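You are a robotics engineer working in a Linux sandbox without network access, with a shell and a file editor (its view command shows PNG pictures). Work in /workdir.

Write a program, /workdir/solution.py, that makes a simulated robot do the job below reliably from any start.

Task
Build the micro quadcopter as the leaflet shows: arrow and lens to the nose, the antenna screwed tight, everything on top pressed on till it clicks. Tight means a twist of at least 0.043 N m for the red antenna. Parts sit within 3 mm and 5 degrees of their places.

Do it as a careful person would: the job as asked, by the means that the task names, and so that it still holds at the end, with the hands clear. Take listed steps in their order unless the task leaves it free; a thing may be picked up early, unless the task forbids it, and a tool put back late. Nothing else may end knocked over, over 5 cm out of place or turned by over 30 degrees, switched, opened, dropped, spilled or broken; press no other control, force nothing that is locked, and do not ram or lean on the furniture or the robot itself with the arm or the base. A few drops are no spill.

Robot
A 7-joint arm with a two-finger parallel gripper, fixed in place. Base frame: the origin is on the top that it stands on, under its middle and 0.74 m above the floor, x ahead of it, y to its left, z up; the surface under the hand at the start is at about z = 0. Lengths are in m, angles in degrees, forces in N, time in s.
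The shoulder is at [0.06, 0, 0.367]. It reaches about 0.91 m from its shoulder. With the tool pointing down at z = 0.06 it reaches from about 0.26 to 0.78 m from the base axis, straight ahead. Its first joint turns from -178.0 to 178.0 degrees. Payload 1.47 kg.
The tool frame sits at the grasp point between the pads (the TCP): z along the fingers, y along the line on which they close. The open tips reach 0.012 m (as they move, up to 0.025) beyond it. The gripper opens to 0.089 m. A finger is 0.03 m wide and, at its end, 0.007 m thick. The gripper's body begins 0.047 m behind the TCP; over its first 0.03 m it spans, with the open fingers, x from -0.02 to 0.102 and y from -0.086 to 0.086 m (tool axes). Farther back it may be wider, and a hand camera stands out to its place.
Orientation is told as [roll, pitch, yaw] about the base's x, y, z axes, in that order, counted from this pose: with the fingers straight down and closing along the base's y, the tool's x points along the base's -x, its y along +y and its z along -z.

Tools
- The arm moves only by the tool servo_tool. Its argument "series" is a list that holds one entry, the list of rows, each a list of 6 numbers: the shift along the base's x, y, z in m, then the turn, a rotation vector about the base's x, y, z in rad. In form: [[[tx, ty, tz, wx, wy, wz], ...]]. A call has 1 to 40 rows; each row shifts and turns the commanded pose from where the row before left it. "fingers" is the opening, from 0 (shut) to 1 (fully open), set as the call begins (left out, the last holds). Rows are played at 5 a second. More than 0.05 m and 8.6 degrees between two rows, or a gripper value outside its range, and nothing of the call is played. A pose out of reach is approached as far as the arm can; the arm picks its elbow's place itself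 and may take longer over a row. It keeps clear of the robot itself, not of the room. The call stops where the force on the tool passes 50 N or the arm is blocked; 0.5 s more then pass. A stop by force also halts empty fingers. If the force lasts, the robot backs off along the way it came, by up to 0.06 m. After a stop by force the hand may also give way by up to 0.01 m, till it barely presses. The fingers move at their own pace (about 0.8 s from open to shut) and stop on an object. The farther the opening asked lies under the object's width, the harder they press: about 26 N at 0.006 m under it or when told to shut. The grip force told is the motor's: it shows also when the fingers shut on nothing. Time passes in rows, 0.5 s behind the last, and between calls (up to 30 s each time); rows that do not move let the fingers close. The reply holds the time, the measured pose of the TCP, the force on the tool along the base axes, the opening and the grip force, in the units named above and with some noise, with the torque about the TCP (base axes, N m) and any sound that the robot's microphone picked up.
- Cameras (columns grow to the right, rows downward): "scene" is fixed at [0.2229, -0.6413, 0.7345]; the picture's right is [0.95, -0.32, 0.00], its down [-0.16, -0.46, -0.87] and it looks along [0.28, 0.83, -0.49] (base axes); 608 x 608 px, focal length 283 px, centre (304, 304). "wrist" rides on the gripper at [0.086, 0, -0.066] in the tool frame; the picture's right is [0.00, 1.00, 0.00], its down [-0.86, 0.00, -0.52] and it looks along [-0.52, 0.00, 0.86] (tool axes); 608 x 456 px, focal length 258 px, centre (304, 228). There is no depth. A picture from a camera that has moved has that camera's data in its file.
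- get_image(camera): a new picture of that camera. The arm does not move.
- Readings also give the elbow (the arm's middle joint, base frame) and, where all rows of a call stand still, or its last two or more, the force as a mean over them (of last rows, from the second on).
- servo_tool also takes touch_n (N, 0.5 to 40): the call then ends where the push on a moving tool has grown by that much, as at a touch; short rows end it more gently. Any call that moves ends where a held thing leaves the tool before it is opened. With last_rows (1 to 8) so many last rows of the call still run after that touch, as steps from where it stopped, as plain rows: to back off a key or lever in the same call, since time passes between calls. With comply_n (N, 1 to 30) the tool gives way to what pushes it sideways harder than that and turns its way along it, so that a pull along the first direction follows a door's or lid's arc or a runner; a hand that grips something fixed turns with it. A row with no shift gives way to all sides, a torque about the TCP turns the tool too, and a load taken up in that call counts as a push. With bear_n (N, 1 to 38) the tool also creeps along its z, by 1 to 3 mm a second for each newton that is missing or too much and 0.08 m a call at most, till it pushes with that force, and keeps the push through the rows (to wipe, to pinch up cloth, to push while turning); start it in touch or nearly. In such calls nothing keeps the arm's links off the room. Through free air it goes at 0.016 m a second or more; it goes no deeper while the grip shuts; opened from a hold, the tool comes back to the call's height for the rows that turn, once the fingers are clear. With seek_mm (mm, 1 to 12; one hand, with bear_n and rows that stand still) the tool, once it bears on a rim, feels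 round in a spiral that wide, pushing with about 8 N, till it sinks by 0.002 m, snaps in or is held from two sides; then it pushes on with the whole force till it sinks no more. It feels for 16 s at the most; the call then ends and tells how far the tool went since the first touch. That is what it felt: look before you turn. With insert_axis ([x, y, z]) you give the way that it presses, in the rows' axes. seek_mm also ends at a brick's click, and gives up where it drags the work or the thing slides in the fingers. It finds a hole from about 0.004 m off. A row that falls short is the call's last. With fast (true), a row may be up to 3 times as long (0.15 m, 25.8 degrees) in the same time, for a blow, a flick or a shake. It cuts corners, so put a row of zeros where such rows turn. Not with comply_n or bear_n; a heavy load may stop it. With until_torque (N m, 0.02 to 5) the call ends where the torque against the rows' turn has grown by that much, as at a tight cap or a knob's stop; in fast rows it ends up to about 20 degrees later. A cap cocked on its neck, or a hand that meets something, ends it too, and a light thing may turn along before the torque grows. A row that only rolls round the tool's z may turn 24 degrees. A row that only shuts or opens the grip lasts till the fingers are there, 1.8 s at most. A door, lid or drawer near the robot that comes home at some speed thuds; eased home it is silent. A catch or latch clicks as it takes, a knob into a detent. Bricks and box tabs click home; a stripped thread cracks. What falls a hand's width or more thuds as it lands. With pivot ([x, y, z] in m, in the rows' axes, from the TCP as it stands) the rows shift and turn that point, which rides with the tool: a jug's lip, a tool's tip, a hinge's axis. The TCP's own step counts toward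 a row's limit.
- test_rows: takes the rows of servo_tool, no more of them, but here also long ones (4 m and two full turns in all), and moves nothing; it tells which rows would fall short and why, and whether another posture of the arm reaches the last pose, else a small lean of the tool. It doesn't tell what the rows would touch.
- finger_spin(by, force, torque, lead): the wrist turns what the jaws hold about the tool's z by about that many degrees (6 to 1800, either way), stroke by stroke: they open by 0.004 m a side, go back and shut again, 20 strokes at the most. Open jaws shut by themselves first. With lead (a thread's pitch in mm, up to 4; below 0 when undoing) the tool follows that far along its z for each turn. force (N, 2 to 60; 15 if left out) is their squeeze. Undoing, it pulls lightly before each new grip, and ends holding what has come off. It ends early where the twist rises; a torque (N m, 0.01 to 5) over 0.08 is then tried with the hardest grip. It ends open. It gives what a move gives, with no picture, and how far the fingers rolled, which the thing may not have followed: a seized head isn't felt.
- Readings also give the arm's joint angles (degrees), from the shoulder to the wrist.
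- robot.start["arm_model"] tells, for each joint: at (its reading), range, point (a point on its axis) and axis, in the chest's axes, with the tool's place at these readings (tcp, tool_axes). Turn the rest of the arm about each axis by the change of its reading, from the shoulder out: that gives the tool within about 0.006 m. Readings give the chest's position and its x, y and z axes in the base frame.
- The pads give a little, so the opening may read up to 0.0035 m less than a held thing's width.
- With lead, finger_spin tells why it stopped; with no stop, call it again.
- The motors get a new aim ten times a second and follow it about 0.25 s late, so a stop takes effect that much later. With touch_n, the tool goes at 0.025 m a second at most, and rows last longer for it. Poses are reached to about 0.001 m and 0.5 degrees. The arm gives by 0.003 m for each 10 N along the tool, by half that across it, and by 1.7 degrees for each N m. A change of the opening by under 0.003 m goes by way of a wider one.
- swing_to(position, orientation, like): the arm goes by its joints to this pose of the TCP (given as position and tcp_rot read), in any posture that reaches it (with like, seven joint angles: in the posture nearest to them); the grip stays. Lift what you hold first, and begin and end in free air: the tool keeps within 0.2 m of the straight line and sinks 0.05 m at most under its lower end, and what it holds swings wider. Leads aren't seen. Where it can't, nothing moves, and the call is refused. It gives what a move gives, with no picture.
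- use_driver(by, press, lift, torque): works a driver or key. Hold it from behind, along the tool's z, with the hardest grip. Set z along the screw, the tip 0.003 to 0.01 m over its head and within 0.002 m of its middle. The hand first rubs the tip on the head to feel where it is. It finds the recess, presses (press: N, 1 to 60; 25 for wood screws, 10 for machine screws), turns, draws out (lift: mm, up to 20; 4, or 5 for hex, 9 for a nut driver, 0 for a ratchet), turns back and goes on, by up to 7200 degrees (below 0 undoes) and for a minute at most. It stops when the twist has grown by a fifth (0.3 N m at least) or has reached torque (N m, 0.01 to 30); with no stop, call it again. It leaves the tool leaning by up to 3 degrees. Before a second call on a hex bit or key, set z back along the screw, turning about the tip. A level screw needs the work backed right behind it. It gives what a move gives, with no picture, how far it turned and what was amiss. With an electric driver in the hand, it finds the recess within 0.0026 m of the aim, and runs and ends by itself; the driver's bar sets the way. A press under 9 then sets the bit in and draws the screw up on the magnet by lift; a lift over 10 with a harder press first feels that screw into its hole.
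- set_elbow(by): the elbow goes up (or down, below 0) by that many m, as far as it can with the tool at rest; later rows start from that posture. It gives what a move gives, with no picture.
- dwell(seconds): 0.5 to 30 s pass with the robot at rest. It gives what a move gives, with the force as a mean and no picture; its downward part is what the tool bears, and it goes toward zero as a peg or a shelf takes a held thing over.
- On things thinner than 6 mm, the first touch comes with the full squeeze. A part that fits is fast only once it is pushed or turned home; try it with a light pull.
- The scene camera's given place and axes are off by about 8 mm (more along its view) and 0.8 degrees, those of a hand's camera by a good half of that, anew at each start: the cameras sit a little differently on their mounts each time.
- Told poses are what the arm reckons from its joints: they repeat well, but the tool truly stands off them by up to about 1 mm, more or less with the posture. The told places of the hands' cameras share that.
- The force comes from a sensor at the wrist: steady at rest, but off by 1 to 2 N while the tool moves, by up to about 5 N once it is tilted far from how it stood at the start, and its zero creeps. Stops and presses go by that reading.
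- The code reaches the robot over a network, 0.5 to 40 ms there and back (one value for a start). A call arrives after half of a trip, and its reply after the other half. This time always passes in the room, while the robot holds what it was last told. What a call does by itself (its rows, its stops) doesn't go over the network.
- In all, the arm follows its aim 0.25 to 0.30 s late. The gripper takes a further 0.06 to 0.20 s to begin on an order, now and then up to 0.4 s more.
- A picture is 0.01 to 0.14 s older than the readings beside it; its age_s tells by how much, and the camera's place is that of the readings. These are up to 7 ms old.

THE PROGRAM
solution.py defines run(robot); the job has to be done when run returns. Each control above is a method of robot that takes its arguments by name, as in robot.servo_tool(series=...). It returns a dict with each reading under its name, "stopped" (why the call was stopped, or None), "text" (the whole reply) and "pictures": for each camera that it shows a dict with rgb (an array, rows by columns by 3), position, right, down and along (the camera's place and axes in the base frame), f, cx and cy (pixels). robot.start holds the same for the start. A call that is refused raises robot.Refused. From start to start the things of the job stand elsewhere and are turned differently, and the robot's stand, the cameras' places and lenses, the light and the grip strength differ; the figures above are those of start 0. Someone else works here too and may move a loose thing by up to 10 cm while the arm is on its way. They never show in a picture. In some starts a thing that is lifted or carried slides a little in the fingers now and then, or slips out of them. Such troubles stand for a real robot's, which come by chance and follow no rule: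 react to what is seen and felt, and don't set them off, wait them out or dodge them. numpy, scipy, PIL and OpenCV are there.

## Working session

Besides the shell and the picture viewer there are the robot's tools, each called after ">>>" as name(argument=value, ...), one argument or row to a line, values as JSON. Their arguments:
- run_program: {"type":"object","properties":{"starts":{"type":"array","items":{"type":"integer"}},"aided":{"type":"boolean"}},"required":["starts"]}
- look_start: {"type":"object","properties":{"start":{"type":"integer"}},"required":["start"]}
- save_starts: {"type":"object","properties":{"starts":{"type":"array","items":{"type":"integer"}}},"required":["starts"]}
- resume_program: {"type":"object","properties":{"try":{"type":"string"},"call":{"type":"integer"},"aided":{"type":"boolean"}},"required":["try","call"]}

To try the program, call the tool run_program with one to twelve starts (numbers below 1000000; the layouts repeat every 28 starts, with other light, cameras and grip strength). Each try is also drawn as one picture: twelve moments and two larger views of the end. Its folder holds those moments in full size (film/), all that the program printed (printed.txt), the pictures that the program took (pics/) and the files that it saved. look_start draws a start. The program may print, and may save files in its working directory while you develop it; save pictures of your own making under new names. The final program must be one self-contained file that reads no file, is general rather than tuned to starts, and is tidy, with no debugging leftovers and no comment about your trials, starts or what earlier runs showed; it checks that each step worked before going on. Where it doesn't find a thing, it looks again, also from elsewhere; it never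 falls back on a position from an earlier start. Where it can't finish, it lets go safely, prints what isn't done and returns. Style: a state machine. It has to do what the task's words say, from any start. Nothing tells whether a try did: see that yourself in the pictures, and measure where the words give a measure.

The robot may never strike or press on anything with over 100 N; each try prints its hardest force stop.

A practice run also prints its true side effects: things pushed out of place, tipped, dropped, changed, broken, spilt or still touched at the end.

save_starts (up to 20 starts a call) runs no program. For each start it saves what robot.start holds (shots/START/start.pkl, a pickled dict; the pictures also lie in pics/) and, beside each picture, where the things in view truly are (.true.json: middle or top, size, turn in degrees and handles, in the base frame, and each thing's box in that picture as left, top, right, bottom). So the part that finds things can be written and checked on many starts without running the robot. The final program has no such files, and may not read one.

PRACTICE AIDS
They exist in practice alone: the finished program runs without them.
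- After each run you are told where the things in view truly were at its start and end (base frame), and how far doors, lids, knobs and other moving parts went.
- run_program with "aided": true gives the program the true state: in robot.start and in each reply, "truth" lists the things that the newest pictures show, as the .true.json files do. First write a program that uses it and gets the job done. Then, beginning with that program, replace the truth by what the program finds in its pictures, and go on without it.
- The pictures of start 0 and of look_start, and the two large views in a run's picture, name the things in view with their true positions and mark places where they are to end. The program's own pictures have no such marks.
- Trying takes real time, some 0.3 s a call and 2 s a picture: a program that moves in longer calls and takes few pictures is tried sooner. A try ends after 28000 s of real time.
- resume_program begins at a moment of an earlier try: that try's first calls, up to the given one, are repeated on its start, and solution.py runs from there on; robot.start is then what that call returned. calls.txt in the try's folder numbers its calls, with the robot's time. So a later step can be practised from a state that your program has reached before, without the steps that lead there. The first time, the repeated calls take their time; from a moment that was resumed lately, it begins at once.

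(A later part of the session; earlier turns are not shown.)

```bash
cd /workdir && cat src/g_room.py
```

```text
# -------------------------------------------------------------------------------------------- room

BOARD_HALF, BOARD_TOP = np.array([.29, .14]), .018
NEST_HALF, NEST_TOP = np.array([.072, .069]), .026
LEAFLET_HALF, LEAFLET_HEIGHT = np.array([.21, .0965]), .265
ROBOT_BOXES = [((-.3, -.139, .066), (.146, .222, .104)), ((-.3, -.12, 0), (.11, .18, .1)),
               ((-.03, -.09, 0), (.15, .09, .45))]
CELL = .002
PLANE = grid(np.arange(-260, 260) * CELL, np.arange(-200, 130) * CELL, [0]).reshape(520, -1, 3)
STRIP = PLANE[90:-90, 165:225]


def find_board(views):
    """The frame's rough pose, from the blue board that it stands on. Its tail is put away from the robot."""
    cell, cells = .006, np.arange(-150, 151)
    floor = grid(cells * cell, cells * cell, [BOARD_TOP]).reshape(len(cells), -1, 3)
    evidence = np.zeros(floor.shape[:2], np.float32)
    for view in views:
        rgb = cv2.GaussianBlur(view.rgb, (0, 0), 1)
        blueness = (rgb[..., 1:].mean(2) - rgb[..., 0]) / (rgb.mean(2) + 20)
        ahead = transform(inverse(view.camera), floor)[..., 2] > .05
        evidence += ahead * view.sample(view.project(floor), ramp(blueness, .04, .1) - ramp(-blueness, .12, .2) / 2)
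    best, found = -np.inf, None
    for heading in turn(Z, np.arange(0, 180, 3)):
        local = abs(floor[90:-90, 90:-90] @ heading[:3, :3])[..., :2]
        beyond = (local - BOARD_HALF).max(-1)
        stencil = np.where(beyond < 0, 1. * (local.max(-1) > .06), -1. * (beyond < .03))
        response = cv2.filter2D(evidence, -1, stencil, borderType=cv2.BORDER_CONSTANT)
        if response.max() > best:
            best, found = response.max(), shift(floor.reshape(-1, 3)[response.argmax()]) @ heading
    facing = found[:3, 1] @ origin(found) > 0
    return found @ shift((NEST_TOP - BOARD_TOP) * Z) @ turn(Z, 0 if facing else 180)


class Room:
    """The jig, the leaflet, the build as far as it has come, and the parts that lie about."""

    def __init__(self, frame):
        self.frame = self.jig = frame
        self.leaflet = frame @ shift((0, .27, -NEST_TOP))
        self.frame_shape = Shape(frame_shape())
        self.jig_shape = Shape(jig_shape())
        self.built, self.loose, self.dismissed = [], [], []

    def ground(self, points, widen=0.):
        """Distance from the table, the board and the floor of the nest."""
        local = transform(inverse(self.jig), points)
        slabs = [box_distance(local, (*(-half - widen), -1), (*(half + widen), top - NEST_TOP))
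                 for half, top in ((BOARD_HALF, BOARD_TOP), (NEST_HALF, NEST_TOP))]
        return np.minimum.reduce([points[..., 2], *slabs])

    def ground_height(self, points):
        local = abs(transform(inverse(self.jig), points))[..., :2]
        return np.select([(local < NEST_HALF).all(-1), (local < BOARD_HALF).all(-1)], [NEST_TOP, BOARD_TOP], 0)

    def backdrop(self, points):
        """Distance from the leaflet and the wall behind it."""
        x, y, z = np.moveaxis(abs(transform(inverse(self.leaflet), points)), -1, 0)
        slope = .94 * (y - LEAFLET_HALF[1] * (1 - z / LEAFLET_HEIGHT))
        leaflet = np.maximum(np.maximum(x - LEAFLET_HALF[0], z - LEAFLET_HEIGHT), slope) - .006
        return np.minimum(leaflet, .32 - transform(inverse(self.jig), points)[..., 1])

    def furniture(self, points):
        """Distance from the backdrop and the robot's own stand."""
        return np.minimum.reduce([self.backdrop(points), *[box_distance(points, *box) for box in ROBOT_BOXES]])

    def clearance(self, points):
        return np.minimum(self.ground(points, 1.5 * MM), self.furniture(points))

    def bodies(self, but=None):
        """The frame and the parts, seated or loose, as (shape, pose)."""
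        parts = [(item.kind.shape, item.pose) for item in self.built + self.loose if item is not but]
        return [(self.frame_shape, self.frame), *parts]

    def build(self):
        """The frame and the seated parts, as (shape, pose)."""
        return self.bodies()[:1 + len(self.built)]

    def move_frame(self, frame):
        for item in self.built:
            item.pose = frame @ inverse(self.frame) @ item.pose
        self.frame = frame

    def strays(self):
        """The loose parts that lie on the build, or in a ring."""
        return [item for item in self.loose if self.on_build(item.centre[None])[0]
                or any(0 < norm(item.centre - ring.centre) < ring.kind.rim > item.kind.rim for ring in self.loose)]

    def hindrance(self, blocked):
        """The nearest part that can be taken away from beside this one, or None."""
        tree = KDTree(blocked.cloud)
        uppermost = {item: item for item in self.loose if item is not blocked}
        for item in self.built if blocked in self.strays() else []:
            if item.kind.joint is not Joint.THREAD:
                uppermost[item] = [other for other in self.built if norm((other.centre - item.centre)[:2]) < .015][-1]
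        gaps = {item: tree.query(item.cloud)[0].min() for item in uppermost}
        near = [item for item in gaps if gaps[item] < .05]
        return uppermost.get(min(near, key=lambda item: gaps[item] + .02 * item.trouble, default=None))

    def obstacles(self, but=None):
        """Points on everything small. A row: place, and the gap to keep from it."""
        gaps = [MM, MM] + [MM if item in self.built else 2 * MM if item.near else 6 * MM
                           for item in self.built + self.loose if item is not but]
        return np.vstack([np.c_[transform(at, shape.cloud), np.full(len(shape.cloud), gap)]
                          for (shape, at), gap in zip([(self.jig_shape, self.jig)] + self.bodies(but), gaps)])

    def perch(self, turned=0):
        """A pose of the tool high over the frame, its camera's side turned from pointing away from the robot."""
        centre = origin(self.frame)
        return shift([*centre[:2], .34]) @ turn(Z, azimuth(centre) + 180 + turned) @ FINGERS_DOWN

    def in_sight(self, eye, point):
        return self.furniture(np.linspace(eye, point, 30)[:-1]).min() > -.004

    def find_frame(self, view):
        """Fits the frame near where it is thought to be; returns how well it matched."""
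        self.frame, score = locate(self.frame_shape, Sight(view), self.frame, FLAT)
        self.jig = self.frame
        return score

    def fit_frame(self, near, wide):
        """Fits the frame, either way round, and the camera's mount. Returns the mount and the worst near match."""
        sights = [Sight(view) for view in near + wide if view.shows(origin(self.frame)[None])[0]]
        self.jig, mount = calibrate(self.frame_shape, sights, self.frame)
        for view in near + wide:
            view.mount = mount
        fits = [(frame, min(agreement(self.frame_shape, [Sight(view)], frame[None], True)[0] for view in near))
                for frame in self.jig @ turn(Z, [0, 180])]
        self.frame, score = best_fit(fits)
        return mount, score

    def follow_frame(self, views):
        """Moves the frame to where the pictures show it, if it has left its place."""
        shape, sights = self.frame_shape, [Sight(view, self.build()[1:]) for view in views]
        offsets = np.linspace(-.016, .016, 5)
        poses = shift(grid(offsets, offsets, [0]))[:, None] @ self.frame @ turn(Z, np.arange(-20, 21, 10))
        poses = refine(shape, sights, poses.reshape(-1, 4, 4), (8, 6, 4, 3, 2), LEVEL)
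        frame, score = best_fit(polish(shape, sights, p) for p in distinct(poses, agreement(shape, sights, poses), 4, 3))
        if score > max(agreement(shape, sights, self.frame[None], True)[0] + .08, MATCH - .1):
            self.move_frame(frame)

    def find_leaflet(self, views):
        """Fits the leaflet's face by the paper along its foot and its sides."""
        def border(inset):
            x, up = LEAFLET_HALF[0] - inset, np.linspace(.05, .6, 20)
            face = np.vstack([grid(np.linspace(-x, x, 60), [inset / LEAFLET_HEIGHT]), grid([-x, x], up)])
            return np.c_[face[:, 0], LEAFLET_HALF[1] * (face[:, 1] - 1), LEAFLET_HEIGHT * face[:, 1]]

        papers = [likeness(view.rgb, COLOURS.index('white')) for view in views]
        self.leaflet = self.jig @ shift((0, .27, -NEST_TOP))
        for size, inset in ((.012, .01), (.003, .005)):
            trials = size * grid(np.arange(-12, 13), np.arange(-4, 5), [0])
            poses = (self.leaflet @ shift(trials)[:, None] @ turn(Z, np.arange(-4, 5) * size * 200)).reshape(-1, 4, 4)
            score = 0
            for view, paper in zip(views, papers):
                inner, outer = (view.project(transform(poses, border(side * inset))) for side in (1, -1))
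                shown = view.sample(inner, view.free) * view.sample(outer, view.free)
                score += (shown * (view.sample(inner, paper) - view.sample(outer, paper))).sum(1)
            self.leaflet = poses[score.argmax()]

    def blobs(self, kind, view):
        """Yields the points of a plane over the ground, with how far each is amid a patch of the kind's colour."""
        patch = kind.shape.patch(kind.colour)
        size = np.clip(.75 * np.sqrt(patch[:, :2].var(0).sum()), .006, .016) / CELL
        floor = transform(self.jig, PLANE)
        floor[..., 2] = self.ground_height(floor)
        for height in {.01, max(.01, patch[:, 2].mean().round(2))}:
            pixels = view.project(floor + height * Z)
            colour = likeness(view.sample(pixels), COLOURS.index(kind.colour)) ** 2 * view.sample(pixels, view.free)
            _, labels, boxes, _ = cv2.connectedComponentsWithStats(np.uint8(colour > .3))
            broad = (boxes[:, 2:4].max(1) * CELL > 2.6 * kind.shape.radius + .01)[labels] & (labels > 0)
            colour *= np.where(cv2.dilate(np.uint8(broad), np.ones((7, 7))), .15, 1)
            yield floor + height * Z, cv2.GaussianBlur(colour, (0, 0), size) - cv2.GaussianBlur(colour, (0, 0), 2.5 * size)

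    def rings(self, kind, view):
        """Yields the points of planes, with how far each is the centre of a bright rim like the kind's.

        The planes are those of a rim over the table, over the board, and leaning on each edge of the board.
        """
        off_rim = norm(grid(*[np.arange(-20, 21) * CELL] * 2), axis=1).reshape(41, 41) - kind.rim
        sharp, soft = (np.exp(-.5 * (off_rim / width) ** 2) for width in (.002, .007))
        ridges = ramp(cv2.morphologyEx(view.rgb.mean(2), cv2.MORPH_TOPHAT, np.ones((7, 7))), 4, 25)
        ridges = cv2.GaussianBlur(ridges * likeness(view.rgb, COLOURS.index(kind.colour)) * view.free, (0, 0), .8)
        board = self.jig @ shift((BOARD_TOP - NEST_TOP) * Z)
        slopes = [(board @ turn(Z, 90 * side) @ shift(-BOARD_HALF[1 - side % 2] * Y) @ turn(X, 27), STRIP)
                  for side in range(4)]
        for base, plane in [(board @ shift(-BOARD_TOP * Z), PLANE), (board, PLANE), *slopes]:
            points = transform(base, plane + kind.shape.corners[:, 2].max() * Z)
            flat = view.sample(view.project(points), ridges)
            yield points, 3 * (cv2.filter2D(flat, -1, sharp / sharp.sum() - soft / soft.sum()) - .1)

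    def spots(self, kind, views):
        """Places where a picture may show a part of this kind, the likeliest first."""
        found = []
        for view in views:
            for points, strength in chain(self.rings(kind, view) if kind.rim else (), self.blobs(kind, view)):
                strength *= np.where(self.on_build(points), .3, 1)
                strength *= ramp(view.camera[2, 3] / norm(points - origin(view.camera), axis=-1), .45, .7)
                peaks = (strength >= cv2.dilate(strength, np.ones((11, 11)))) & (strength > .015)
                found += [spot for spot in zip(strength[peaks], points[peaks])
                          if self.in_sight(origin(view.camera), spot[1])]
        return [point for _, point in sorted(found, key=lambda spot: -spot[0])]

    def on_build(self, points):
        return (abs(transform(inverse(self.frame), points))[..., :2] < (.085, .08)).all(-1)

    def implausible(self, shape, poses):
        """A penalty for poses that sink into the ground or float above it; on the build a part may lie higher."""
        gap = self.ground(transform(poses, shape.cloud[::3])).min(-1)
        return .15 * ramp(np.where(self.on_build(origin(poses @ shift(shape.middle))), -gap, abs(gap)), .001, .005)

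    def unfounded(self, shape, at):
        """A penalty for a pose over the build that sinks into it or rests on nothing."""
        cloud = transform(at, shape.cloud)
        if not self.on_build(cloud.mean(0)[None])[0]:
            return 0
        solid = [(self.jig_shape, self.jig)] + self.build()
        gaps = np.min([self.ground(cloud)] + [body.distance(transform(inverse(p), cloud)) for body, p in solid], 0)
        return .25 * max(ramp(gaps.min(), .002, .005), ramp((gaps < -MM).mean(), .02, .06))

    def laid_flat(self, kind, rough):
        """The pose in which the part would lie flat on the ground, if rough is near one."""
        ups = np.array(kind.rests) @ rough[:3, :3].T
        up, centre = ups[ups[:, 2].argmax()], origin(rough @ shift(kind.shape.middle))
        flat = shift(centre) @ align(up, Z) @ shift(-centre) @ rough
        points = transform(flat, kind.shape.corners)
        gap = (points[:, 2] - self.ground_height(points)).min()
        return shift(-gap * Z) @ flat if angle_between(up, Z) < 13 and abs(gap) < .006 else None

    def settle(self, kind, sights, fit):
        """Lays a fitted part flat unless that matches the pictures clearly worse."""
        flat = self.laid_flat(kind, fit[0])
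        if flat is not None:
            flat, score = polish(kind.shape, sights, flat, FLAT)
            if score > fit[1] - .04:
                return flat, score
        return fit

    def sights(self, views, point, but=None):
        """The views that show this point, the nearest first."""
        hiding = [(shape, at) for shape, at in self.bodies(but) if norm(origin(at) - point) < .12]
        views = [v for v in views if v.shows(point[None])[0] and self.in_sight(origin(v.camera), point)]
        return [Sight(v, hiding=hiding) for v in sorted(views, key=lambda v: norm(origin(v.camera) - point))]

    def lying_at(self, kind, point):
        """The poses in which a part may lie flat on the ground under point."""
        spins = turn(Z, np.arange(0, 360 / kind.symmetry, 30))
        poses = np.concatenate([spins @ align(rest, Z) for rest in kind.rests]) @ shift(-kind.shape.middle)
        heights = self.ground_height(point) - transform(poses, kind.shape.corners)[..., 2].min(1)
        return shift(point * (1, 1, 0) + np.outer(heights, Z)) @ poses

    def identify(self, kind, sights, point, earlier=()):
        """How a part of this kind may lie near point, perhaps as it did earlier: (pose, score), the best first."""
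        if not sights:
            return [(shift(point), 0)]
        likely = np.array([*self.lying_at(kind, point), *earlier])
        fits = search(kind, sights, point, likely, partial(self.implausible, kind.shape))
        top = max(score for _, score in fits)
        fits = [self.settle(kind, sights, fit) if fit[1] > max(top - .15, .2) else fit for fit in fits]
        fits = read_label(kind.shape, sights, [(p, score - self.unfounded(kind.shape, p)) for p, score in fits])
        fits.sort(key=lambda fit: -fit[1])
        penalty = .35 * blending(kind.shape, kind.colour, sights, fits[0][0])
        return [(fitted, score - penalty) for fitted, score in fits]

    def doubt(self, item):
        """A penalty for a part seen from afar: in an odd attitude, in the furniture, or where there was none."""
        upright = (np.array(item.kind.rests) @ item.pose[:3, :3].T)[:, 2].max()
        mistakes = sum(other.kind is item.kind and norm(other.centre - item.centre) < .03 for other in self.dismissed)
        return .15 * ((upright < .75) + mistakes) + (self.furniture(item.centre[None])[0] < -.004)

    def discover(self, kind, count, views):
        """Adds parts of this kind that the views show to the loose ones, until count are known."""
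        apart_by = max(kind.shape.radius * .9, .02)
        known = [item.centre for item in self.loose if item.kind is kind]
        missing, found = count - len(known), []
        known += [item.centre for item in self.built if item.kind is kind]
        tried, limit = list(known), len(known) + len(self.dismissed) + 2 * count + 6
        for point in self.spots(kind, views) if missing > 0 else []:
            sights = self.sights(views, point)[:2]
            if not sights or any(norm((point - other)[:2]) < apart_by for other in tried):
                continue
            item = Item(kind, *self.identify(kind, sights, point)[0], near=False)
            item.score -= self.doubt(item)
            tried.append(point)
            if item.score > MATCH - .1 and all(norm(item.centre - other) > apart_by / 2 for other in known):
                found.append(item)
                known.append(item.centre)
                tried.append(item.centre)
            if sum(item.score > MATCH + .1 for item in found) >= missing or len(tried) > limit + len(found):
                break
        self.loose += sorted(found, key=lambda item: -item.score)[:max(missing, 0)]

    def dismiss(self, item):
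        self.loose.remove(item)
        self.dismissed.append(item)

    def refresh(self, views, target):
        """Measures the parts around target anew, and drops those that are gone."""
        for item in [i for i in self.loose if i is not target and norm(i.centre - target.centre) < .12]:
            sights = self.sights(views, item.centre, item)
            if len(sights) < 2:
                continue
            fit = self.settle(item.kind, sights, polish(item.kind.shape, sights, item.pose, reaches=(4, 2.5, 1.5)))
            if fit[1] < MATCH + .15:
                fit = self.identify(item.kind, sights, item.centre, [item.pose])[0]
            if fit[1] > MATCH - .1:
                (item.pose, item.score), item.near = fit, True
            else:
                self.loose.remove(item)

    def confirm(self, item, view, earlier):
        """Whether a last picture shows the part where it was measured. If so, it adds to the measurement."""
        shape, hiding = item.kind.shape, self.bodies(but=item)[1:]
        if view.shows(item.cloud).mean() < .3:
            return True
        fitted, score = polish(shape, [Sight(view, hiding=hiding)], item.pose, (.001, .001, .0005, .01, .01, .03))
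        if score < MATCH - .1 or apart(fitted @ shift(shape.middle), item.pose @ shift(shape.middle))[0] > .003:
            return False
        sights = [Sight(v, hiding=hiding) for v in (view, *earlier)]
        item.pose = self.settle(item.kind, sights, polish(shape, sights, item.pose))[0]
        return True

    def on_seat(self, item, views, clicked):
        """Whether the pictures show the part at its pose, which is its seat. A click makes up for a poor sight."""
        sights = [Sight(view, hiding=self.bodies(but=item)) for view in views]
        fitted, score = polish(item.kind.shape, sights, item.pose, (.0005, .0005, .003, .02, .02, .05), (4, 3, 2, 1.5))
        off, turned = apart(fitted, item.pose)
        return score > MATCH - .15 * clicked and off < (.004 if clicked else .002) and turned < 5 + 3 * clicked
```

```bash
cd /workdir && cat src/h_planner.py
```

```text
# ----------------------------------------------------------------------------------------- planner

SHOULDER = np.array([.06, 0, .367])
MOST_LEAN, MOST_SLANT, STANDOFF, RELEASE = 67, 42, .04, .007
DETOURS = [(0, 0, 0), (.025, 0, 0), (.05, 0, 0), (.05, 0, .5), (.08, 0, 0), (.08, 0, .7), (.05, .4, 0), (.12, 0, 0),
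           (.12, 0, 1), (.12, .5, 1), (.2, .5, 1), (.3, .8, 1)]
SKEWS = [turn(axis, degrees) for axis in (X, Z) for degrees in (20, -20)]


class Setback(Exception):
    """Something went wrong that a fresh try may put right."""


def azimuth(points):
    return np.degrees(np.arctan2(points[..., 1], points[..., 0] - SHOULDER[0]))


def lean(tools):
    return angle_between(tools[..., :3, 2], -Z)


def yaw(tools):
    twist = tools @ FINGERS_DOWN
    return np.degrees(np.arctan2(twist[..., 1, 0] - twist[..., 0, 1], twist[..., 0, 0] + twist[..., 1, 1]))


def heading(tools):
    """How far the camera's side of the hand is turned from pointing away from the robot."""
    return (yaw(tools) - azimuth(origin(tools))) % 360 - 180


def strain(tools):
    return .6 * (lean(tools) / 40) ** 2 + .4 * (heading(tools) / 110) ** 2


def blend(a, b, shares, uprightness):
    """Attitudes between those of two tool poses, which never turn the wrist through its stop."""
    ends = np.array([a, b])
    yaws = heading(ends) + 180 + azimuth(origin(ends))
    leans = Rotation.from_matrix((ends @ FINGERS_DOWN @ turn(Z, -yaws))[:, :3, :3]).as_rotvec()
    weights = np.c_[1 - shares, shares]
    leaning = Rotation.from_rotvec((1 - uprightness[:, None]) * weights @ leans)
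    return pose(leaning.as_matrix()) @ turn(Z, weights @ yaws) @ FINGERS_DOWN


def slant_cost(kind, grips, _width):
    """For each grip, the cost of holding the hand aslant while the part is upright."""
    slant = lean(grips)
    return np.where(slant < (1 if kind.joint is Joint.THREAD else MOST_SLANT), (slant / 30) ** 2, np.inf)


def ways_down(kind, grips, width, most_tilt=180):
    """For each grip, the best way to put the part down: its cost, the tool's direction that is then up, and
    the part's direction that is up once it lies.

    Where the hand keeps a part from lying flat, it is let go on an edge from which it falls the right way.
    """
    corners, tips = kind.shape.corners[ConvexHull(kind.shape.corners).vertices], np.arange(0, 75, 5)
    costs, ups, rests = np.full(len(grips), np.inf), np.zeros((len(grips), 3)), np.zeros((len(grips), 3))
    for rest, sense in product([r for r in kind.rests if angle_between(r, Z) <= most_tilt], (1, -1)):
        flat = rest @ grips[:, :3, :3]
        k = np.nonzero(abs(flat[:, 1]) < .45)[0]
        up = flat[k] @ turn(Y, sense * tips)[:, :3, :3]
        own_up = np.einsum('nij,tnj->tni', grips[k, :3, :3], up)
        lowest = (own_up @ corners.T).min(-1)
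        rising = np.diff(kind.balance * own_up[..., 2] - lowest, axis=0, append=-np.inf) > 0
        falls_right = np.logical_and.accumulate(rising) | (tips == 0)[:, None]
        room = (up @ hand(width)[0].corners.T).min(-1) + (own_up * origin(grips[k])).sum(-1) - lowest
        leaning = angle_between(-up, Z)
        cost = angle_between(rest, Z) / 12 + tips[:, None] / 20 + (leaning / 50) ** 2 + 4 * ramp(-room, -.001, .015)
        cost[~falls_right | (leaning > MOST_LEAN) | (room < (0 if kind.joint is Joint.THREAD else -.015))] = np.inf
        best = cost.argmin(0), np.arange(len(k))
        better = cost[best] < costs[k]
        costs[k[better]], ups[k[better]], rests[k[better]] = cost[best][better], up[best][better], rest
    return costs, ups, rests


def moving_cost(kind, grips, width):
    """For each grip, the cost of putting the part down elsewhere, if need be just as it hangs."""
    return np.minimum(ways_down(kind, grips, width)[0], 20)


@dataclass
class Grip:
    tool: np.ndarray      # in the part's frame, as the fingers begin to close
    held: np.ndarray      # the same, if they turn the part square
    width: float
    opening: float
    way: np.ndarray       # from the grip to where the hand waits
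    direct: bool = False  # whether the part can go to its seat in this grip

    @property
    def askew(self):
        return apart(self.tool, self.held)[1] > 1


class Planner:
    """Chooses poses and ways for the hand in the room as it is now, apart from the part being handled."""

    def __init__(self, arm, room, handled=None):
        self.arm, self.room, self.handled = arm, room, handled
        self.obstacles = room.obstacles(but=handled)
        self.tree = KDTree(self.obstacles[:, :3])

    def reachable(self, tools, passing=False):
        """Whether the arm takes each pose with ease and with room for its wrist and forearm.

        In passing it may come nearer to its stops, and is left to keep clear of its own stand.
        """
        joints, easy = self.arm.kinematics.solve(tools, Kinematics.PASSING if passing else Kinematics.EASY)
        easy &= abs(joints[:, 6] + heading(tools)) < 150
        _, points, axes = self.arm.kinematics.forward(joints)
        elbow, wrist, flange = points[:, 3], points[:, 5], points[:, 6]
        balls = np.stack([wrist + .03 * axes[:, 5], wrist - .03 * axes[:, 5], flange, flange - .07 * axes[:, 6],
                          .75 * wrist + .25 * elbow, (wrist + elbow) / 2], 1)
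        gaps = [self.room.ground(balls), (self.room.backdrop if passing else self.room.furniture)(balls),
                self.tree.query(balls, distance_upper_bound=.06)[0]]
        return easy & (np.min(gaps, (0, 2)) > .054)

    @staticmethod
    def misses(shape, at, obstacles, margin):
        local = transform(inverse(at), obstacles[:, :3])
        near = ((local > shape.corners.min(0) - .015) & (local < shape.corners.max(0) + .015)).all(1)
        return not near.any() or (shape.distance(local[near]) - obstacles[near, 3]).min() > margin

    def clear(self, tool, opening, margin=0.):
        shape, points = hand(opening)
        return (self.room.clearance(transform(tool, points)).min() > margin + .7 * MM
                and self.misses(shape, tool, self.obstacles, margin))

    def way_out(self, tool, opening, part):
        """A short straight way by which the open hand can come to a part or leave it, or None."""
        closing, cloud = tool[:3, 1], part.cloud
        up, own = unit(Z - closing[2] * closing), np.c_[cloud, np.full(len(cloud), MM)]
        for way in STANDOFF * np.array([up, -tool[:3, 2], *turn(closing, [35, -35])[:, :3, :3] @ up]):
            poses = shift(np.outer([0, .2, .5, 1], way)) @ tool
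            if (all(self.clear(p, opening) and self.misses(hand(opening)[0], p, own, 0) for p in poses)
                    and self.room.furniture(cloud + way).min() > 2 * MM):
                return way
        return None

    def seat_for(self, step, grip, width, margin=0.):
        """Of the seats that are alike, one that the hand can take the part to, and the way out; or None."""
        if lean(grip) > (4 if step.kind.joint is Joint.THREAD else MOST_SLANT + 5):
            return None
        seats = self.room.frame @ step.seats
        for seat in seats[np.argsort(strain(seats @ grip))[:3]]:
            tools = shift(np.outer([0, .008, .018, .03], Z)) @ seat @ grip
            if all(self.clear(tool, width, margin) for tool in tools):
                way = self.way_out(shift(-margin * Z) @ tools[0], width + RELEASE, Item(step.kind, seat))
                if way is not None and self.reachable(tools[:1], passing=margin < 0)[0]:
                    return inverse(self.room.frame) @ seat, way
        return None

    def grips(self, item, extra_cost, failed=(), skews=(pose(),)):
        """Yields the grips that the hand can take on a part, the cheapest first."""
        options = []
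        for pinch, skew in product(item.kind.pinches, skews):
            tips = shift(fingertip(pinch.width) * Z)
            grips = pinch.tools @ tips @ skew @ inverse(tips)
            tools = item.pose @ grips
            k = np.nonzero(lean(tools) < MOST_LEAN)[0]
            k = k[self.room.clearance(transform(tools[k], hand(pinch.width)[0].corners)).min(1) > .7 * MM]
            costs = pinch.costs[k] + strain(tools[k]) + extra_cost(item.kind, pinch.tools[k], pinch.width)
            for other in failed if len(k) else []:
                costs += 1.5 * ramp(-apart(other, tools[k])[1], -45, -5)
            options += [(cost, grips[i], pinch.tools[i], pinch.width) for cost, i in zip(costs, k) if cost < np.inf]
        options.sort(key=lambda option: option[0])
        gaps = (.016, .011, .007) if len(skews) == 1 else (.026, .018)
        for first in range(0, len(options), 200):
            batch = options[first:first + 200]
            tools = item.pose @ np.array([option[1] for option in batch])
            for k in np.nonzero(self.reachable(tools))[0]:
                _, grip, held, width = batch[k]
                for opening in np.minimum(np.add(gaps, width), FULL_OPENING) if self.clear(tools[k], width) else ():
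                    way = self.way_out(tools[k], opening, item)
                    if way is not None and self.reachable(shift([way, 1.5 * way]) @ tools[k], passing=True).all():
                        yield Grip(grip, held, width, opening, way)
                        break

    def righting_grips(self, item, failed=()):
        """Yields the grips in which a part can be put down upright, or at least nearer to that."""
        most_tilt = max(angle_between(item.pose[:3, 2], Z) - 45, 0)
        return self.grips(item, lambda *grips: ways_down(*grips, most_tilt)[0], failed)

    def grip_for(self, step, failed):
        """A grip that takes the handled part to the step's seat, else one to put it down better; or None."""
        item = self.handled
        for grip in islice(self.grips(item, slant_cost, failed), 150) if step else ():
            if self.seat_for(step, grip.tool, grip.width):
                return replace(grip, direct=True)
        return next(chain(self.righting_grips(item, failed), self.grips(item, moving_cost, failed),
                          self.grips(item, moving_cost, failed, SKEWS)), None)

    def free_spots(self):
        """Open places on the board or in front of it, at an easy reach and off its edges, the best first."""
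        local = np.vstack([grid(np.arange(-.24, .25, .02), np.arange(-.1, .07, .02), [0]),
                           grid(np.arange(-.3, .31, .02), [-.185], [0])])
        local = local[abs(local[:, :2]).max(1) > .11]
        spots = transform(self.room.jig, local)
        spots[:, 2] = self.room.ground_height(spots)
        space = np.minimum(self.tree.query(spots)[0], self.room.furniture(spots + .07 * Z) - .03)
        reach = norm((spots - SHOULDER)[:, :2], axis=1)
        inset = (BOARD_HALF - abs(local[:, :2])).min(1)
        merit = np.minimum(space, .085) - .15 * np.maximum(abs(reach - .5) - .06, 0) + .02 * ramp(inset, .02, .08)
        order = np.argsort(-merit)
        return spots[order][space[order] > .04]

    def rests(self, grip, width):
        """Yields tool poses for putting the handled part down in the open, the way out, and how it then lies."""
        kind = self.handled.kind
        (cost,), (up,), (rest,) = ways_down(kind, grip[None], width)
        attitude = align(up, Z) if cost < np.inf else FINGERS_DOWN
        part = attitude @ inverse(grip)
        hands = np.vstack([hand(opening)[0].corners for opening in (width, width + 2 * RELEASE)])
        lowest = min(transform(part, kind.shape.corners)[:, 2].min(), transform(attitude, hands)[:, 2].min() - MM)
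        centred = shift([*-origin(part @ shift(kind.shape.middle))[:2], -lowest]) @ attitude
        lying = (align(part[:3, :3] @ rest, Z) if cost < np.inf else pose()) @ pose(part[:3, :3])
        lying = lying @ shift(-kind.shape.middle)
        lying = shift(-transform(lying, kind.shape.corners)[:, 2].min() * Z) @ lying
        for spot in self.free_spots()[:40]:
            places = shift(spot) @ turn(Z, np.arange(0, 360, 20))
            places = places[self.reachable(places @ centred)]
            for place in places[np.argsort(strain(places @ centred))]:
                way = self.way_out(place @ centred, width + 2 * RELEASE, Item(kind, place @ centred @ inverse(grip)))
                if way is not None:
                    yield place @ centred, way, Item(kind, place @ lying)

    def rest_for(self, grip, width):
        """The tool's pose for putting the handled part down so that it can be righted, and the way out."""
        first = None
        for tool, way, lying in islice(self.rests(grip, width), 0, 120, 3):
            if lying.pose[2, 2] > .9 or len(list(islice(self.righting_grips(lying), 4))) == 4:
                return tool, way
            first = first or (tool, way)
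        if first is None:
            raise Setback(f'no room to put the {self.handled.kind.name} down')
        return first

    def viewpoints(self, target, distance, earlier):
        """Yields tool poses that put target in the middle of the picture, unlike the earlier views."""
        mount = self.arm.mount
        outward = np.cross(unit((target - SHOULDER) * (1, 1, 0)), Z)
        attitudes = turn(outward, [0, 20, 35, -20])[:, None] @ turn(Z, np.arange(0, 360, 15)) @ FINGERS_DOWN
        tools = shift(target) @ attitudes.reshape(-1, 4, 4) @ shift(-origin(mount @ shift(distance * Z)))
        eyes = origin(tools @ mount)
        costs = strain(tools) + 2 * ramp(angle_between(eyes - target, Z), 35, 60)
        costs += .002 * abs(heading(tools) - heading(self.arm.tool))
        unlike = [angle_between(eyes - target, origin(view.camera) - target) for view in earlier]
        costs += 2 * ramp(np.min(unlike, axis=0, initial=55), 55, 10)
        marks = target + .012 * directions(8) * (1, 1, .3)
        for shape, at in self.room.bodies(but=self.handled)[1:] if self.handled else []:
            if norm(origin(at) - target) < .1:
                costs += [3 * (shape.cast(eye, transform(inverse(at), marks) - eye)[1] < 1).mean()
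                          for eye in transform(inverse(at), eyes)]
        order = np.argsort(costs)
        for k in order[self.reachable(tools[order])]:
            if self.room.in_sight(eyes[k], target) and self.clear(tools[k], FULL_OPENING, .008):
                yield tools[k]

    def detour(self, start, goal, lift, inward, righting):
        """Poses that lead up, across and down, with the gap to keep at each.

        The way rises by lift, bends toward the frame by the share inward, and rights the hand by that share.
        """
        low = max(start[2, 3], goal[2, 3])
        a, b, middle = (np.r_[origin(p)[:2], max(low, min(low + lift, .36))] for p in (start, goal, self.room.frame))
        a, b = (p + .06 * inward * unit(middle - p) for p in (a, b))
        via = (a + b) / 2 * (1 - inward) + middle * inward
        turning = abs(heading(goal) - heading(start)) + abs(azimuth(b) - azimuth(a)) + lean(goal) + lean(start)
        across = 2 + 2 * int(max((norm(via - a) + norm(b - via)) / .036, turning / 8))
        up, down = (2 + 2 * int(norm(q - origin(p)) / .03) for p, q in ((start, a), (goal, b)))
        stages = np.cumsum([0, up, across // 2, across // 2, down])
        along = partial(np.interp, np.arange(stages[-1] + 1), stages)
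        points = np.transpose([along(axis) for axis in zip(origin(start), a, via, b, origin(goal))])
        poses = shift(points) @ blend(start, goal, along([0, 0, .5, 1, 1]), righting * along([0, 1, 1, 1, 0]))
        return poses, np.where(along([0, 1, 1, 1, 0]) < 1, -MM, .005)

    def route(self, goal, opening, hold=None):
        """A low way from the tool to goal that clears everything, also with a part held at hold; or None."""
        start = self.arm.tool
        for detour in DETOURS:
            poses, gaps = (column[1:] for column in self.detour(start, goal, *detour))
            if all(self.clear(p, opening, gap) and self.clears_part(p, hold, gap) for p, gap in zip(poses, gaps)):
                way = poses[1::2]
                if (self.reachable(way[1:], passing=True).all()
                        and not self.arm.objection(way[::-(len(way) // 30 + 1)][::-1])):
                    return list(way)
        return None

    def clears_part(self, tool, hold, margin):
        if hold is None:
            return True
        shape, at = self.handled.kind.shape, tool @ hold
        return (self.room.clearance(transform(at, shape.corners)).min() > margin
                and self.misses(shape, at, self.obstacles, margin))
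```

```bash
cd /workdir && cat src/i_builder.py
```

```text
# ----------------------------------------------------------------------------------- state machine

NEAR, WIDE = .175, .33
TWIST, THREAD_MM = .058, .7
ENGAGED = .003
MOST_TRIES = 24
NUDGES = MM * np.array([(0, 0, 0), (0, 0, 0), (1.3, 0, 0), (-1.3, 0, 0), (0, 1, 0), (0, -1, 0)])


class State(Enum):
    FIND_FRAME = auto()
    REFIND_FRAME = auto()
    SURVEY = auto()
    CHOOSE = auto()
    INSPECT = auto()
    GRIP = auto()
    SEAT = auto()
    SCREW = auto()
    CHECK = auto()
    REFASTEN = auto()
    SET_DOWN = auto()
    FIND_FALLEN = auto()
    FINISH = auto()


class Slip(Setback):
    """The held part has left the fingers."""


class Builder:
    """Each state is the method of the same name, which returns the state to go to."""

    def __init__(self, robot):
        self.robot, self.arm = robot, Arm(robot)
        self.steps = list(leaflet_steps())   # those that are still to do
        self.room = self.item = self.plan = None
        self.hold = None       # the held part's pose in the tool's frame
        self.views = []        # the latest pictures of the part in hand
        self.failed = []       # the tool poses of grips that didn't work
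        self.tries = self.surveys = 0
        self.snaps = 0         # the snaps heard before the fingers last closed on a part
        self.tight = False     # whether the antenna has taken the full twist
        self.jolted = False    # whether something went wrong that may have moved the frame
        self.lost_catches = 0  # those that have let go and could not be closed again

    def run(self, state=State.FIND_FRAME):
        while state is not State.FINISH and self.tries <= MOST_TRIES:
            try:
                state = getattr(self, state.name.lower())()
            except (Setback, self.robot.Refused) as trouble:
                print(f'{state.name}: {trouble}')
                state = self.recover(state, trouble)
        self.finish()

    def recover(self, state, trouble):
        self.tries += 1
        if self.room is None:
            return State.FIND_FRAME
        if isinstance(trouble, Slip):
            return State.FIND_FALLEN
        self.jolted |= state in (State.SEAT, State.CHECK)
        return State.CHOOSE if self.hold is None else State.SET_DOWN

    @property
    def step(self):
        return self.steps[0]

    @property
    def clicked(self):
        return self.arm.snaps > self.snaps

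    @property
    def open_catches(self):
        due = sum(item.kind.joint is Joint.CATCH for item in self.room.built)
        return due - self.arm.snaps + len(self.arm.pops)

    def needed(self, kind):
        return sum(step.kind is kind for step in self.steps)

    def due(self, item):
        """Whether a part is to go on now: the next step takes it, and no other lies in the way."""
        return item.kind is self.step.kind and all(stray is item for stray in self.room.strays())

    def step_of(self, item, steps):
        """The one of these steps on whose seat a part is."""
        return min((step for step in steps if step.kind is item.kind),
                   key=lambda step: apart(self.room.frame @ step.seat, item.pose)[0])

    def planner(self):
        return Planner(self.arm, self.room, self.item)

    # moves

    def move(self, poses, stride=.04, **options):
        """Follows the poses and returns why that was stopped, if it was. Notices a part that slips out."""
        stopped = self.arm.follow(poses, stride, **options)
        if self.hold is not None and ('left the tool' in str(stopped) or self.arm.opening < self.plan.width - .006):
            self.item.pose, self.hold = self.arm.tool @ self.hold, None
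            raise Slip(f'the {self.item.kind.name} slipped out of the fingers')
        return stopped

    def rise(self, height, stride=.01, **options):
        return self.move([shift(height * Z) @ self.arm.tool], stride, **options)

    def take_route(self, goals, opening=None):
        """Goes to the first of the goals to which there is a clear way; returns whether there was one."""
        planner = Planner(self.arm, self.room, self.item if self.hold is not None else None)
        options = {} if opening is None else {'fingers': opening / FULL_OPENING}
        for goal in islice(goals, 6):
            way = planner.route(goal, max(opening or 0, self.arm.opening), self.hold)
            if way:
                if self.move(way, **options):
                    self.rise(.03, touch_n=10)
                    raise Setback('the arm was stopped on its way')
                return True
        return False

    def travel(self, goals, opening=None):
        if self.arm.contortion > 35:
            self.arm.raise_elbow()
        if self.arm.contortion > 50:
            self.straighten()
        if not self.take_route(goals, opening):
            self.rise(.02, touch_n=5)
            raise Setback('no clear way')

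    def straighten(self):
        """Lifts the hand high over the frame, where the arm can swing back into its usual posture."""
        turns = sorted(range(-150, 151, 60), key=lambda turned: abs(turned - heading(self.arm.tool)))
        if not self.take_route(map(self.room.perch, turns)):
            self.rise(max(.3 - self.arm.tool[2, 3], .01), .02, touch_n=5)
        self.arm.swing(self.room.perch())

    def arrive(self, goal, stride, touch):
        """Goes straight to goal, feeling its way; returns how far short of it the tool came to rest."""
        for _ in range(2):
            if self.move([goal], stride, touch_n=touch) or apart(self.arm.tool, goal)[0] < 1.2 * MM:
                break
        return apart(self.arm.tool, goal)[0]

    def close_on_part(self):
        """Takes the planned grip from where the hand waits."""
        item, plan = self.item, self.plan
        tool = item.pose @ plan.tool
        if self.arm.objection([tool]):
            raise Setback(f'the arm does not reach the {item.kind.name}')
        self.snaps = self.arm.snaps
        arrived = self.arrive(tool, .005, 4) < .003
        if arrived:
            self.arm.set_opening(0)
        if not arrived or abs(self.arm.opening - plan.width) > (.3 * plan.width if plan.askew else .0035):
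            self.arm.set_opening(plan.opening)
            self.move([shift(plan.way) @ tool], .01)
            raise Setback(f'the fingers missed the {item.kind.name}')
        if plan.askew:
            plan.width = min(plan.width, self.arm.opening)
        off = inverse(self.arm.tool) @ tool
        self.hold = shift(-origin(off)[1] * Y) @ off @ inverse(plan.tool)

    def height_over(self, seat):
        return (self.arm.tool @ self.hold)[2, 3] - (self.room.frame @ seat)[2, 3]

    def press(self, seat, most):
        """Pushes the held part down in short steps, giving way sideways, until it clicks or the push is at most."""
        unloaded = self.arm.force
        for _ in range(40):
            push = self.arm.force - unloaded
            if self.clicked or push[2] > (most if self.height_over(seat) < .0045 else min(most, 10)):
                break
            self.arm.urge(MM * np.r_[.1 * push[:2], -.7])
        if push[2] > 3.5:
            self.arm.urge(origin(self.arm.tool) - origin(self.arm.aim))

    def let_go(self, opening, way):
        self.item.pose, self.hold = self.arm.tool @ self.hold, None
        self.arm.set_opening(opening)
        self.move([shift(way) @ self.arm.tool], .01)

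    # looking

    def look_at(self, target, distance, earlier=()):
        self.travel(self.planner().viewpoints(target, distance, earlier), FULL_OPENING)
        return self.arm.look()

    def look_around(self, target, distance, count):
        views = []
        for _ in range(count):
            views.append(self.look_at(target, distance, views))
        return views

    def look_over(self):
        """Pictures of the whole work place, taken from other places each time."""
        self.item, views = None, []
        shifts = [(0, -.07, .05), (.07, .05, -.11), (-.06, -.14, 0)]
        along, *across = shifts[self.surveys % len(shifts)]
        self.surveys += 1
        for k, x in enumerate(np.linspace(-.28, .28, 5) + along):
            target = origin(self.room.jig @ shift((x, across[k % 2], -.01)))
            with suppress(Setback):
                views.append(self.look_at(target, WIDE, views[-1:] if self.surveys > 1 else ()))
        return views

    def discover(self, views):
        for kind in dict.fromkeys(step.kind for step in self.steps):
            self.room.discover(kind, self.needed(kind), views)

    def measure_hold(self, view):
        """Fits the held part in the picture; returns how far it has moved in the fingers, and turned."""
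        guesses = [self.hold, inverse(self.plan.held)] if self.plan.askew else [self.hold]
        hold, score = best_fit(fit_in_hand(self.item.kind.shape, view, guess) for guess in guesses)
        moved, turned = apart(self.hold, hold)
        if score < (MATCH / 2 if moved < 1.5 * MM else MATCH - .12):
            raise Setback(f'the {self.item.kind.name} is not in the fingers as it should be')
        self.hold = hold
        return moved, turned

    def measure_frame(self, view):
        room = self.room
        hiding = room.build()[1:] + [(self.item.kind.shape, view.tool @ self.hold)]
        frame, score = polish(room.frame_shape, [Sight(view, hiding)], room.frame,
                              (.001, .001, .0002, .0003, .0003, .01), (4, 2.5, 1.5, 1.5))
        if score > MATCH - .15:
            room.move_frame(shift((room.frame[2, 3] - frame[2, 3]) * Z) @ frame)

    # states

    def find_frame(self):
        pictures = self.robot.start['pictures']
        if self.tries:
            side = turn(Z, [45, -45, 0, 90, -90][self.tries % 5])
            self.arm.swing(side @ shift((.5, 0, .42)) @ turn(Z, 180) @ FINGERS_DOWN)
            pictures = {name: self.robot.get_image(camera=name)['pictures'][name] for name in pictures}
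        room = Room(find_board([View(p, camera_pose(p), 0, np.eye(4)) for p in pictures.values()]))
        self.arm.set_opening(FULL_OPENING)
        self.arm.swing(room.perch())
        self.arm.balance_white(room.frame)
        top = self.arm.look()
        if room.find_frame(top) < MATCH / 2:
            raise Setback('the frame is not in the picture')
        self.room = room
        try:
            wide = [top] + self.look_over()
            room.find_leaflet(wide)
            near = self.look_around(origin(room.frame) + .01 * Z, NEAR + .01, 3)
            mount, score = room.fit_frame(near, wide)
            if score < MATCH:
                raise Setback('the pictures of the frame disagree')
        except Setback:
            self.room = None
            raise
        self.arm.mount, self.tries = mount, 0
        room.find_leaflet(wide)
        self.discover(wide + near[:1])
        return State.CHOOSE

    def refind_frame(self):
        self.item, self.jolted = None, False
        self.room.follow_frame(self.look_around(origin(self.room.frame) + .01 * Z, NEAR + .01, 2))
        return State.CHOOSE

    def survey(self):
        self.tries += 2
        self.discover(self.look_over())
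        return State.CHOOSE

    def choose(self):
        if self.jolted:
            return State.REFIND_FRAME
        if self.arm.pops and self.open_catches > self.lost_catches:
            return State.REFASTEN
        if not self.steps:
            return State.FINISH
        items = self.room.strays() or [item for item in self.room.loose if item.kind is self.step.kind]
        self.item = max(items, key=lambda item: item.score - item.trouble, default=None)
        return State.INSPECT if items else State.SURVEY

    def inspect(self):
        room, item = self.room, self.item
        self.views = views = []
        fits = [(item.pose, 0)]
        with suppress(Setback):
            views.append(self.look_at(item.centre, NEAR))
            for _ in range(3):
                views.append(self.look_at(item.centre, NEAR, views))
                fits = room.identify(item.kind, room.sights(views, item.centre, item), item.centre, [item.pose])
                if fits[0][1] < MATCH / 2 or not item.kind.in_doubt(fits):
                    break
        found = fits[0][1] > MATCH
        if found:
            (item.pose, item.score), item.near = fits[0], True
        else:
            room.dismiss(item)
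        room.refresh(views, item)
        self.discover(views)
        if not found:
            raise Setback(f'the {item.kind.name} is not where it was seen')
        return State.GRIP

    def grip(self):
        room, item = self.room, self.item
        self.plan = plan = self.planner().grip_for(self.step if self.due(item) else None, self.failed)
        if plan is None:
            return self.make_room()
        self.failed.append(item.pose @ plan.tool)
        item.trouble += .2
        self.arm.set_opening(plan.opening)
        self.travel([shift(plan.way) @ item.pose @ plan.tool])
        if not room.confirm(item, self.arm.look(), self.views):
            self.failed.pop()
            raise Setback(f'the {item.kind.name} has been moved')
        self.close_on_part()
        self.failed.pop()
        if self.clicked:
            self.let_go(plan.opening, plan.way)
            return State.CHECK
        if item.kind.joint is Joint.THREAD and apart(room.frame @ self.step.seat, item.pose)[0] < item.kind.lead:
            return State.SCREW
        self.move([shift(plan.way) @ item.pose @ plan.tool], .01)
        self.measure_hold(self.arm.look())
        return State.SEAT if plan.direct else State.SET_DOWN

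    def make_room(self):
        """Turns to the part that is nearest to one that can't be gripped. If that is seated, it comes off again."""
        room, blocked = self.room, self.item
        blocked.trouble += .2
        self.item = room.hindrance(blocked) if self.due(blocked) or blocked in room.strays() else None
        if self.item is None:
            raise Setback(f'there is no grip on the {blocked.kind.name}')
        self.tries += 1
        if self.item in room.loose:
            return State.INSPECT
        undone = self.step_of(self.item, leaflet_steps())
        self.steps = [step for step in leaflet_steps() if step in self.steps or step is undone]
        room.built.remove(self.item)
        room.loose.append(self.item)
        self.item.trouble, self.views = 0, []
        return State.GRIP

    def seat(self):
        kind, width = self.step.kind, self.plan.width
        choice = self.planner().seat_for(self.step, inverse(self.hold), width, -1.5 * MM)
        if choice is None:
            raise Setback(f'the {kind.name} cannot go to its seat as it is held')
        seat, way = choice

        def above(height):
            return shift(height * Z) @ self.room.frame @ seat @ inverse(self.hold)

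        self.travel([above(kind.lead + .012)])
        for nudge in NUDGES:
            view = self.arm.look()
            moved, turned = self.measure_hold(view)
            if moved > .003 or turned > 6:
                self.tries += 1
                return State.SEAT
            self.measure_frame(view)
            nudge = shift(self.arm.tool[:3, :3] @ nudge * (1, 1, 0))
            self.arrive(nudge @ above(kind.lead + .002), .004, 3)
            if kind.joint is Joint.THREAD:
                self.move([nudge @ above(-.001)], .001, touch_n=3)
                if self.height_over(seat) < kind.lead - 1.5 * MM:
                    return State.SCREW
            else:
                self.move([nudge @ above(.002)], .001, touch_n=3)
                if self.fasten(seat):
                    self.let_go(width + RELEASE, way)
                    return State.CHECK
            self.rise(kind.lead + .012 - self.height_over(seat), .006)
        raise Setback(f'the {kind.name} does not go onto its seat')

    def fasten(self, seat):
        """Presses the held part home. One that jams just short of it is let fall straight, and pressed again."""
        kind = self.item.kind
        self.press(seat, kind.push)
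        engaged = self.height_over(seat) < ENGAGED
        if kind.joint is Joint.PINS:
            return engaged
        if engaged and not self.clicked:
            self.arm.set_opening(self.plan.width + RELEASE)
            self.arm.set_opening(0)
            self.press(seat, kind.push)
        return self.clicked

    def screw(self):
        """Starts the thread without letting go, then spins the antenna on until it has twice taken the twist."""
        stud, grip_height = origin(self.room.frame @ self.step.seat), self.arm.tool[2, 3]
        turns = np.arange(10, 140, 10)
        self.move(shift(stud - np.outer(turns / 360, THREAD_MM * MM * Z)) @ turn(Z, -turns) @ shift(-stud)
                  @ self.arm.tool, until_torque=1.5 * TWIST)
        self.let_go(self.plan.width + 1.5 * RELEASE, 0 * Z)
        stops = 0
        for degrees in (540, 720, 360, 360, 360, 360, 360):
            self.move([shift([*stud[:2], grip_height]) @ turn(Z, yaw(self.arm.tool)) @ FINGERS_DOWN], .002, touch_n=3)
            stopped = str(self.arm.spin(degrees, torque=TWIST, lead=THREAD_MM, force=15))
            if 'hold nothing' in stopped:
                raise Slip('the antenna has fallen off its stud')
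            stops = stops + 1 if 'twist' in stopped else 0
            if stops == 2:
                break
        self.tight = stops == 2
        self.rise(STANDOFF)
        return State.CHECK

    def check(self):
        room, item = self.room, self.item
        step = self.step_of(item, self.steps)
        seats = room.frame @ step.seats
        item.pose = seats[apart(seats, item.pose)[1].argmin()]
        fast = self.tight if item.kind.joint is Joint.THREAD else self.clicked
        seated = (room.on_seat(item, [self.arm.look()], fast)
                  or room.on_seat(item, self.look_around(item.centre, NEAR, 2), fast))
        if not seated or not (fast or item.kind.joint is Joint.PINS):
            raise Setback(f'the {item.kind.name} is not fast on its seat')
        self.steps.remove(step)
        room.loose.remove(item)
        room.built.append(item)
        self.item, self.failed, self.tries = None, [], 0
        return State.CHOOSE

    def refasten(self):
        """Grips and lightly presses the parts around the place where a catch let go, until one clicks."""
        suspects = [item for item in self.room.built if item.kind.joint is Joint.CATCH]
        for self.item in sorted(suspects, key=lambda item: norm(item.centre - self.arm.pops[-1]))[:5]:
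            seated, self.plan = self.item.pose, next(self.planner().grips(self.item, slant_cost), None)
            if self.plan is None:
                continue
            with suppress(Setback):
                self.arm.set_opening(self.plan.opening)
                self.travel([shift(self.plan.way) @ seated @ self.plan.tool])
                self.close_on_part()
                self.press(inverse(self.room.frame) @ seated, 4)
                self.let_go(self.plan.opening, self.plan.way)
            self.item.pose = seated
            if self.open_catches <= self.lost_catches:
                return State.CHOOSE
        self.lost_catches += 1
        return State.CHOOSE

    def set_down(self):
        self.tries += 1
        for _ in range(3):
            tool, way = self.planner().rest_for(inverse(self.hold), self.plan.width)
            self.travel([shift(.025 * Z) @ tool])
            moved = turned = 0
            with suppress(Setback):
                moved, turned = self.measure_hold(self.arm.look())
            if moved < 1.5 * MM and turned < 1.5:
                break
        if not self.move([shift(.003 * Z) @ tool], .004, touch_n=3):
            self.move([shift(-.001 * Z) @ tool], .001, touch_n=2)
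        self.let_go(self.plan.width + 2 * RELEASE, way)
        self.item.near, self.failed = False, []
        return State.INSPECT if self.due(self.item) and not self.jolted else State.CHOOSE

    def find_fallen(self):
        below = self.item.centre
        below[2] = self.room.ground_height(below) + .01
        self.room.loose.remove(self.item)
        self.item, self.failed = None, []
        self.rise(.03, touch_n=5)
        self.discover(self.look_around(below, (NEAR + WIDE) / 2, 2))
        return State.CHOOSE

    def finish(self):
        if self.hold is not None:
            with suppress(Setback, self.robot.Refused):
                self.set_down()
        if self.hold is not None:
            with suppress(Setback):
                self.rise(-self.arm.tool[2, 3], .003, touch_n=3)
                self.let_go(self.plan.width + RELEASE, STANDOFF * Z)
        if self.room:
            with suppress(Setback, self.robot.Refused):
                self.item = None
                self.travel(self.planner().viewpoints(origin(self.room.frame), WIDE, ()), FULL_OPENING)
        undone = [step.kind.name for step in self.steps] + ['a catch that has let go'] * self.lost_catches
        print(f'Not done: {", ".join(undone)}.' if undone else 'The quadcopter is built.')


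def run(robot):
    Builder(robot).run()
```

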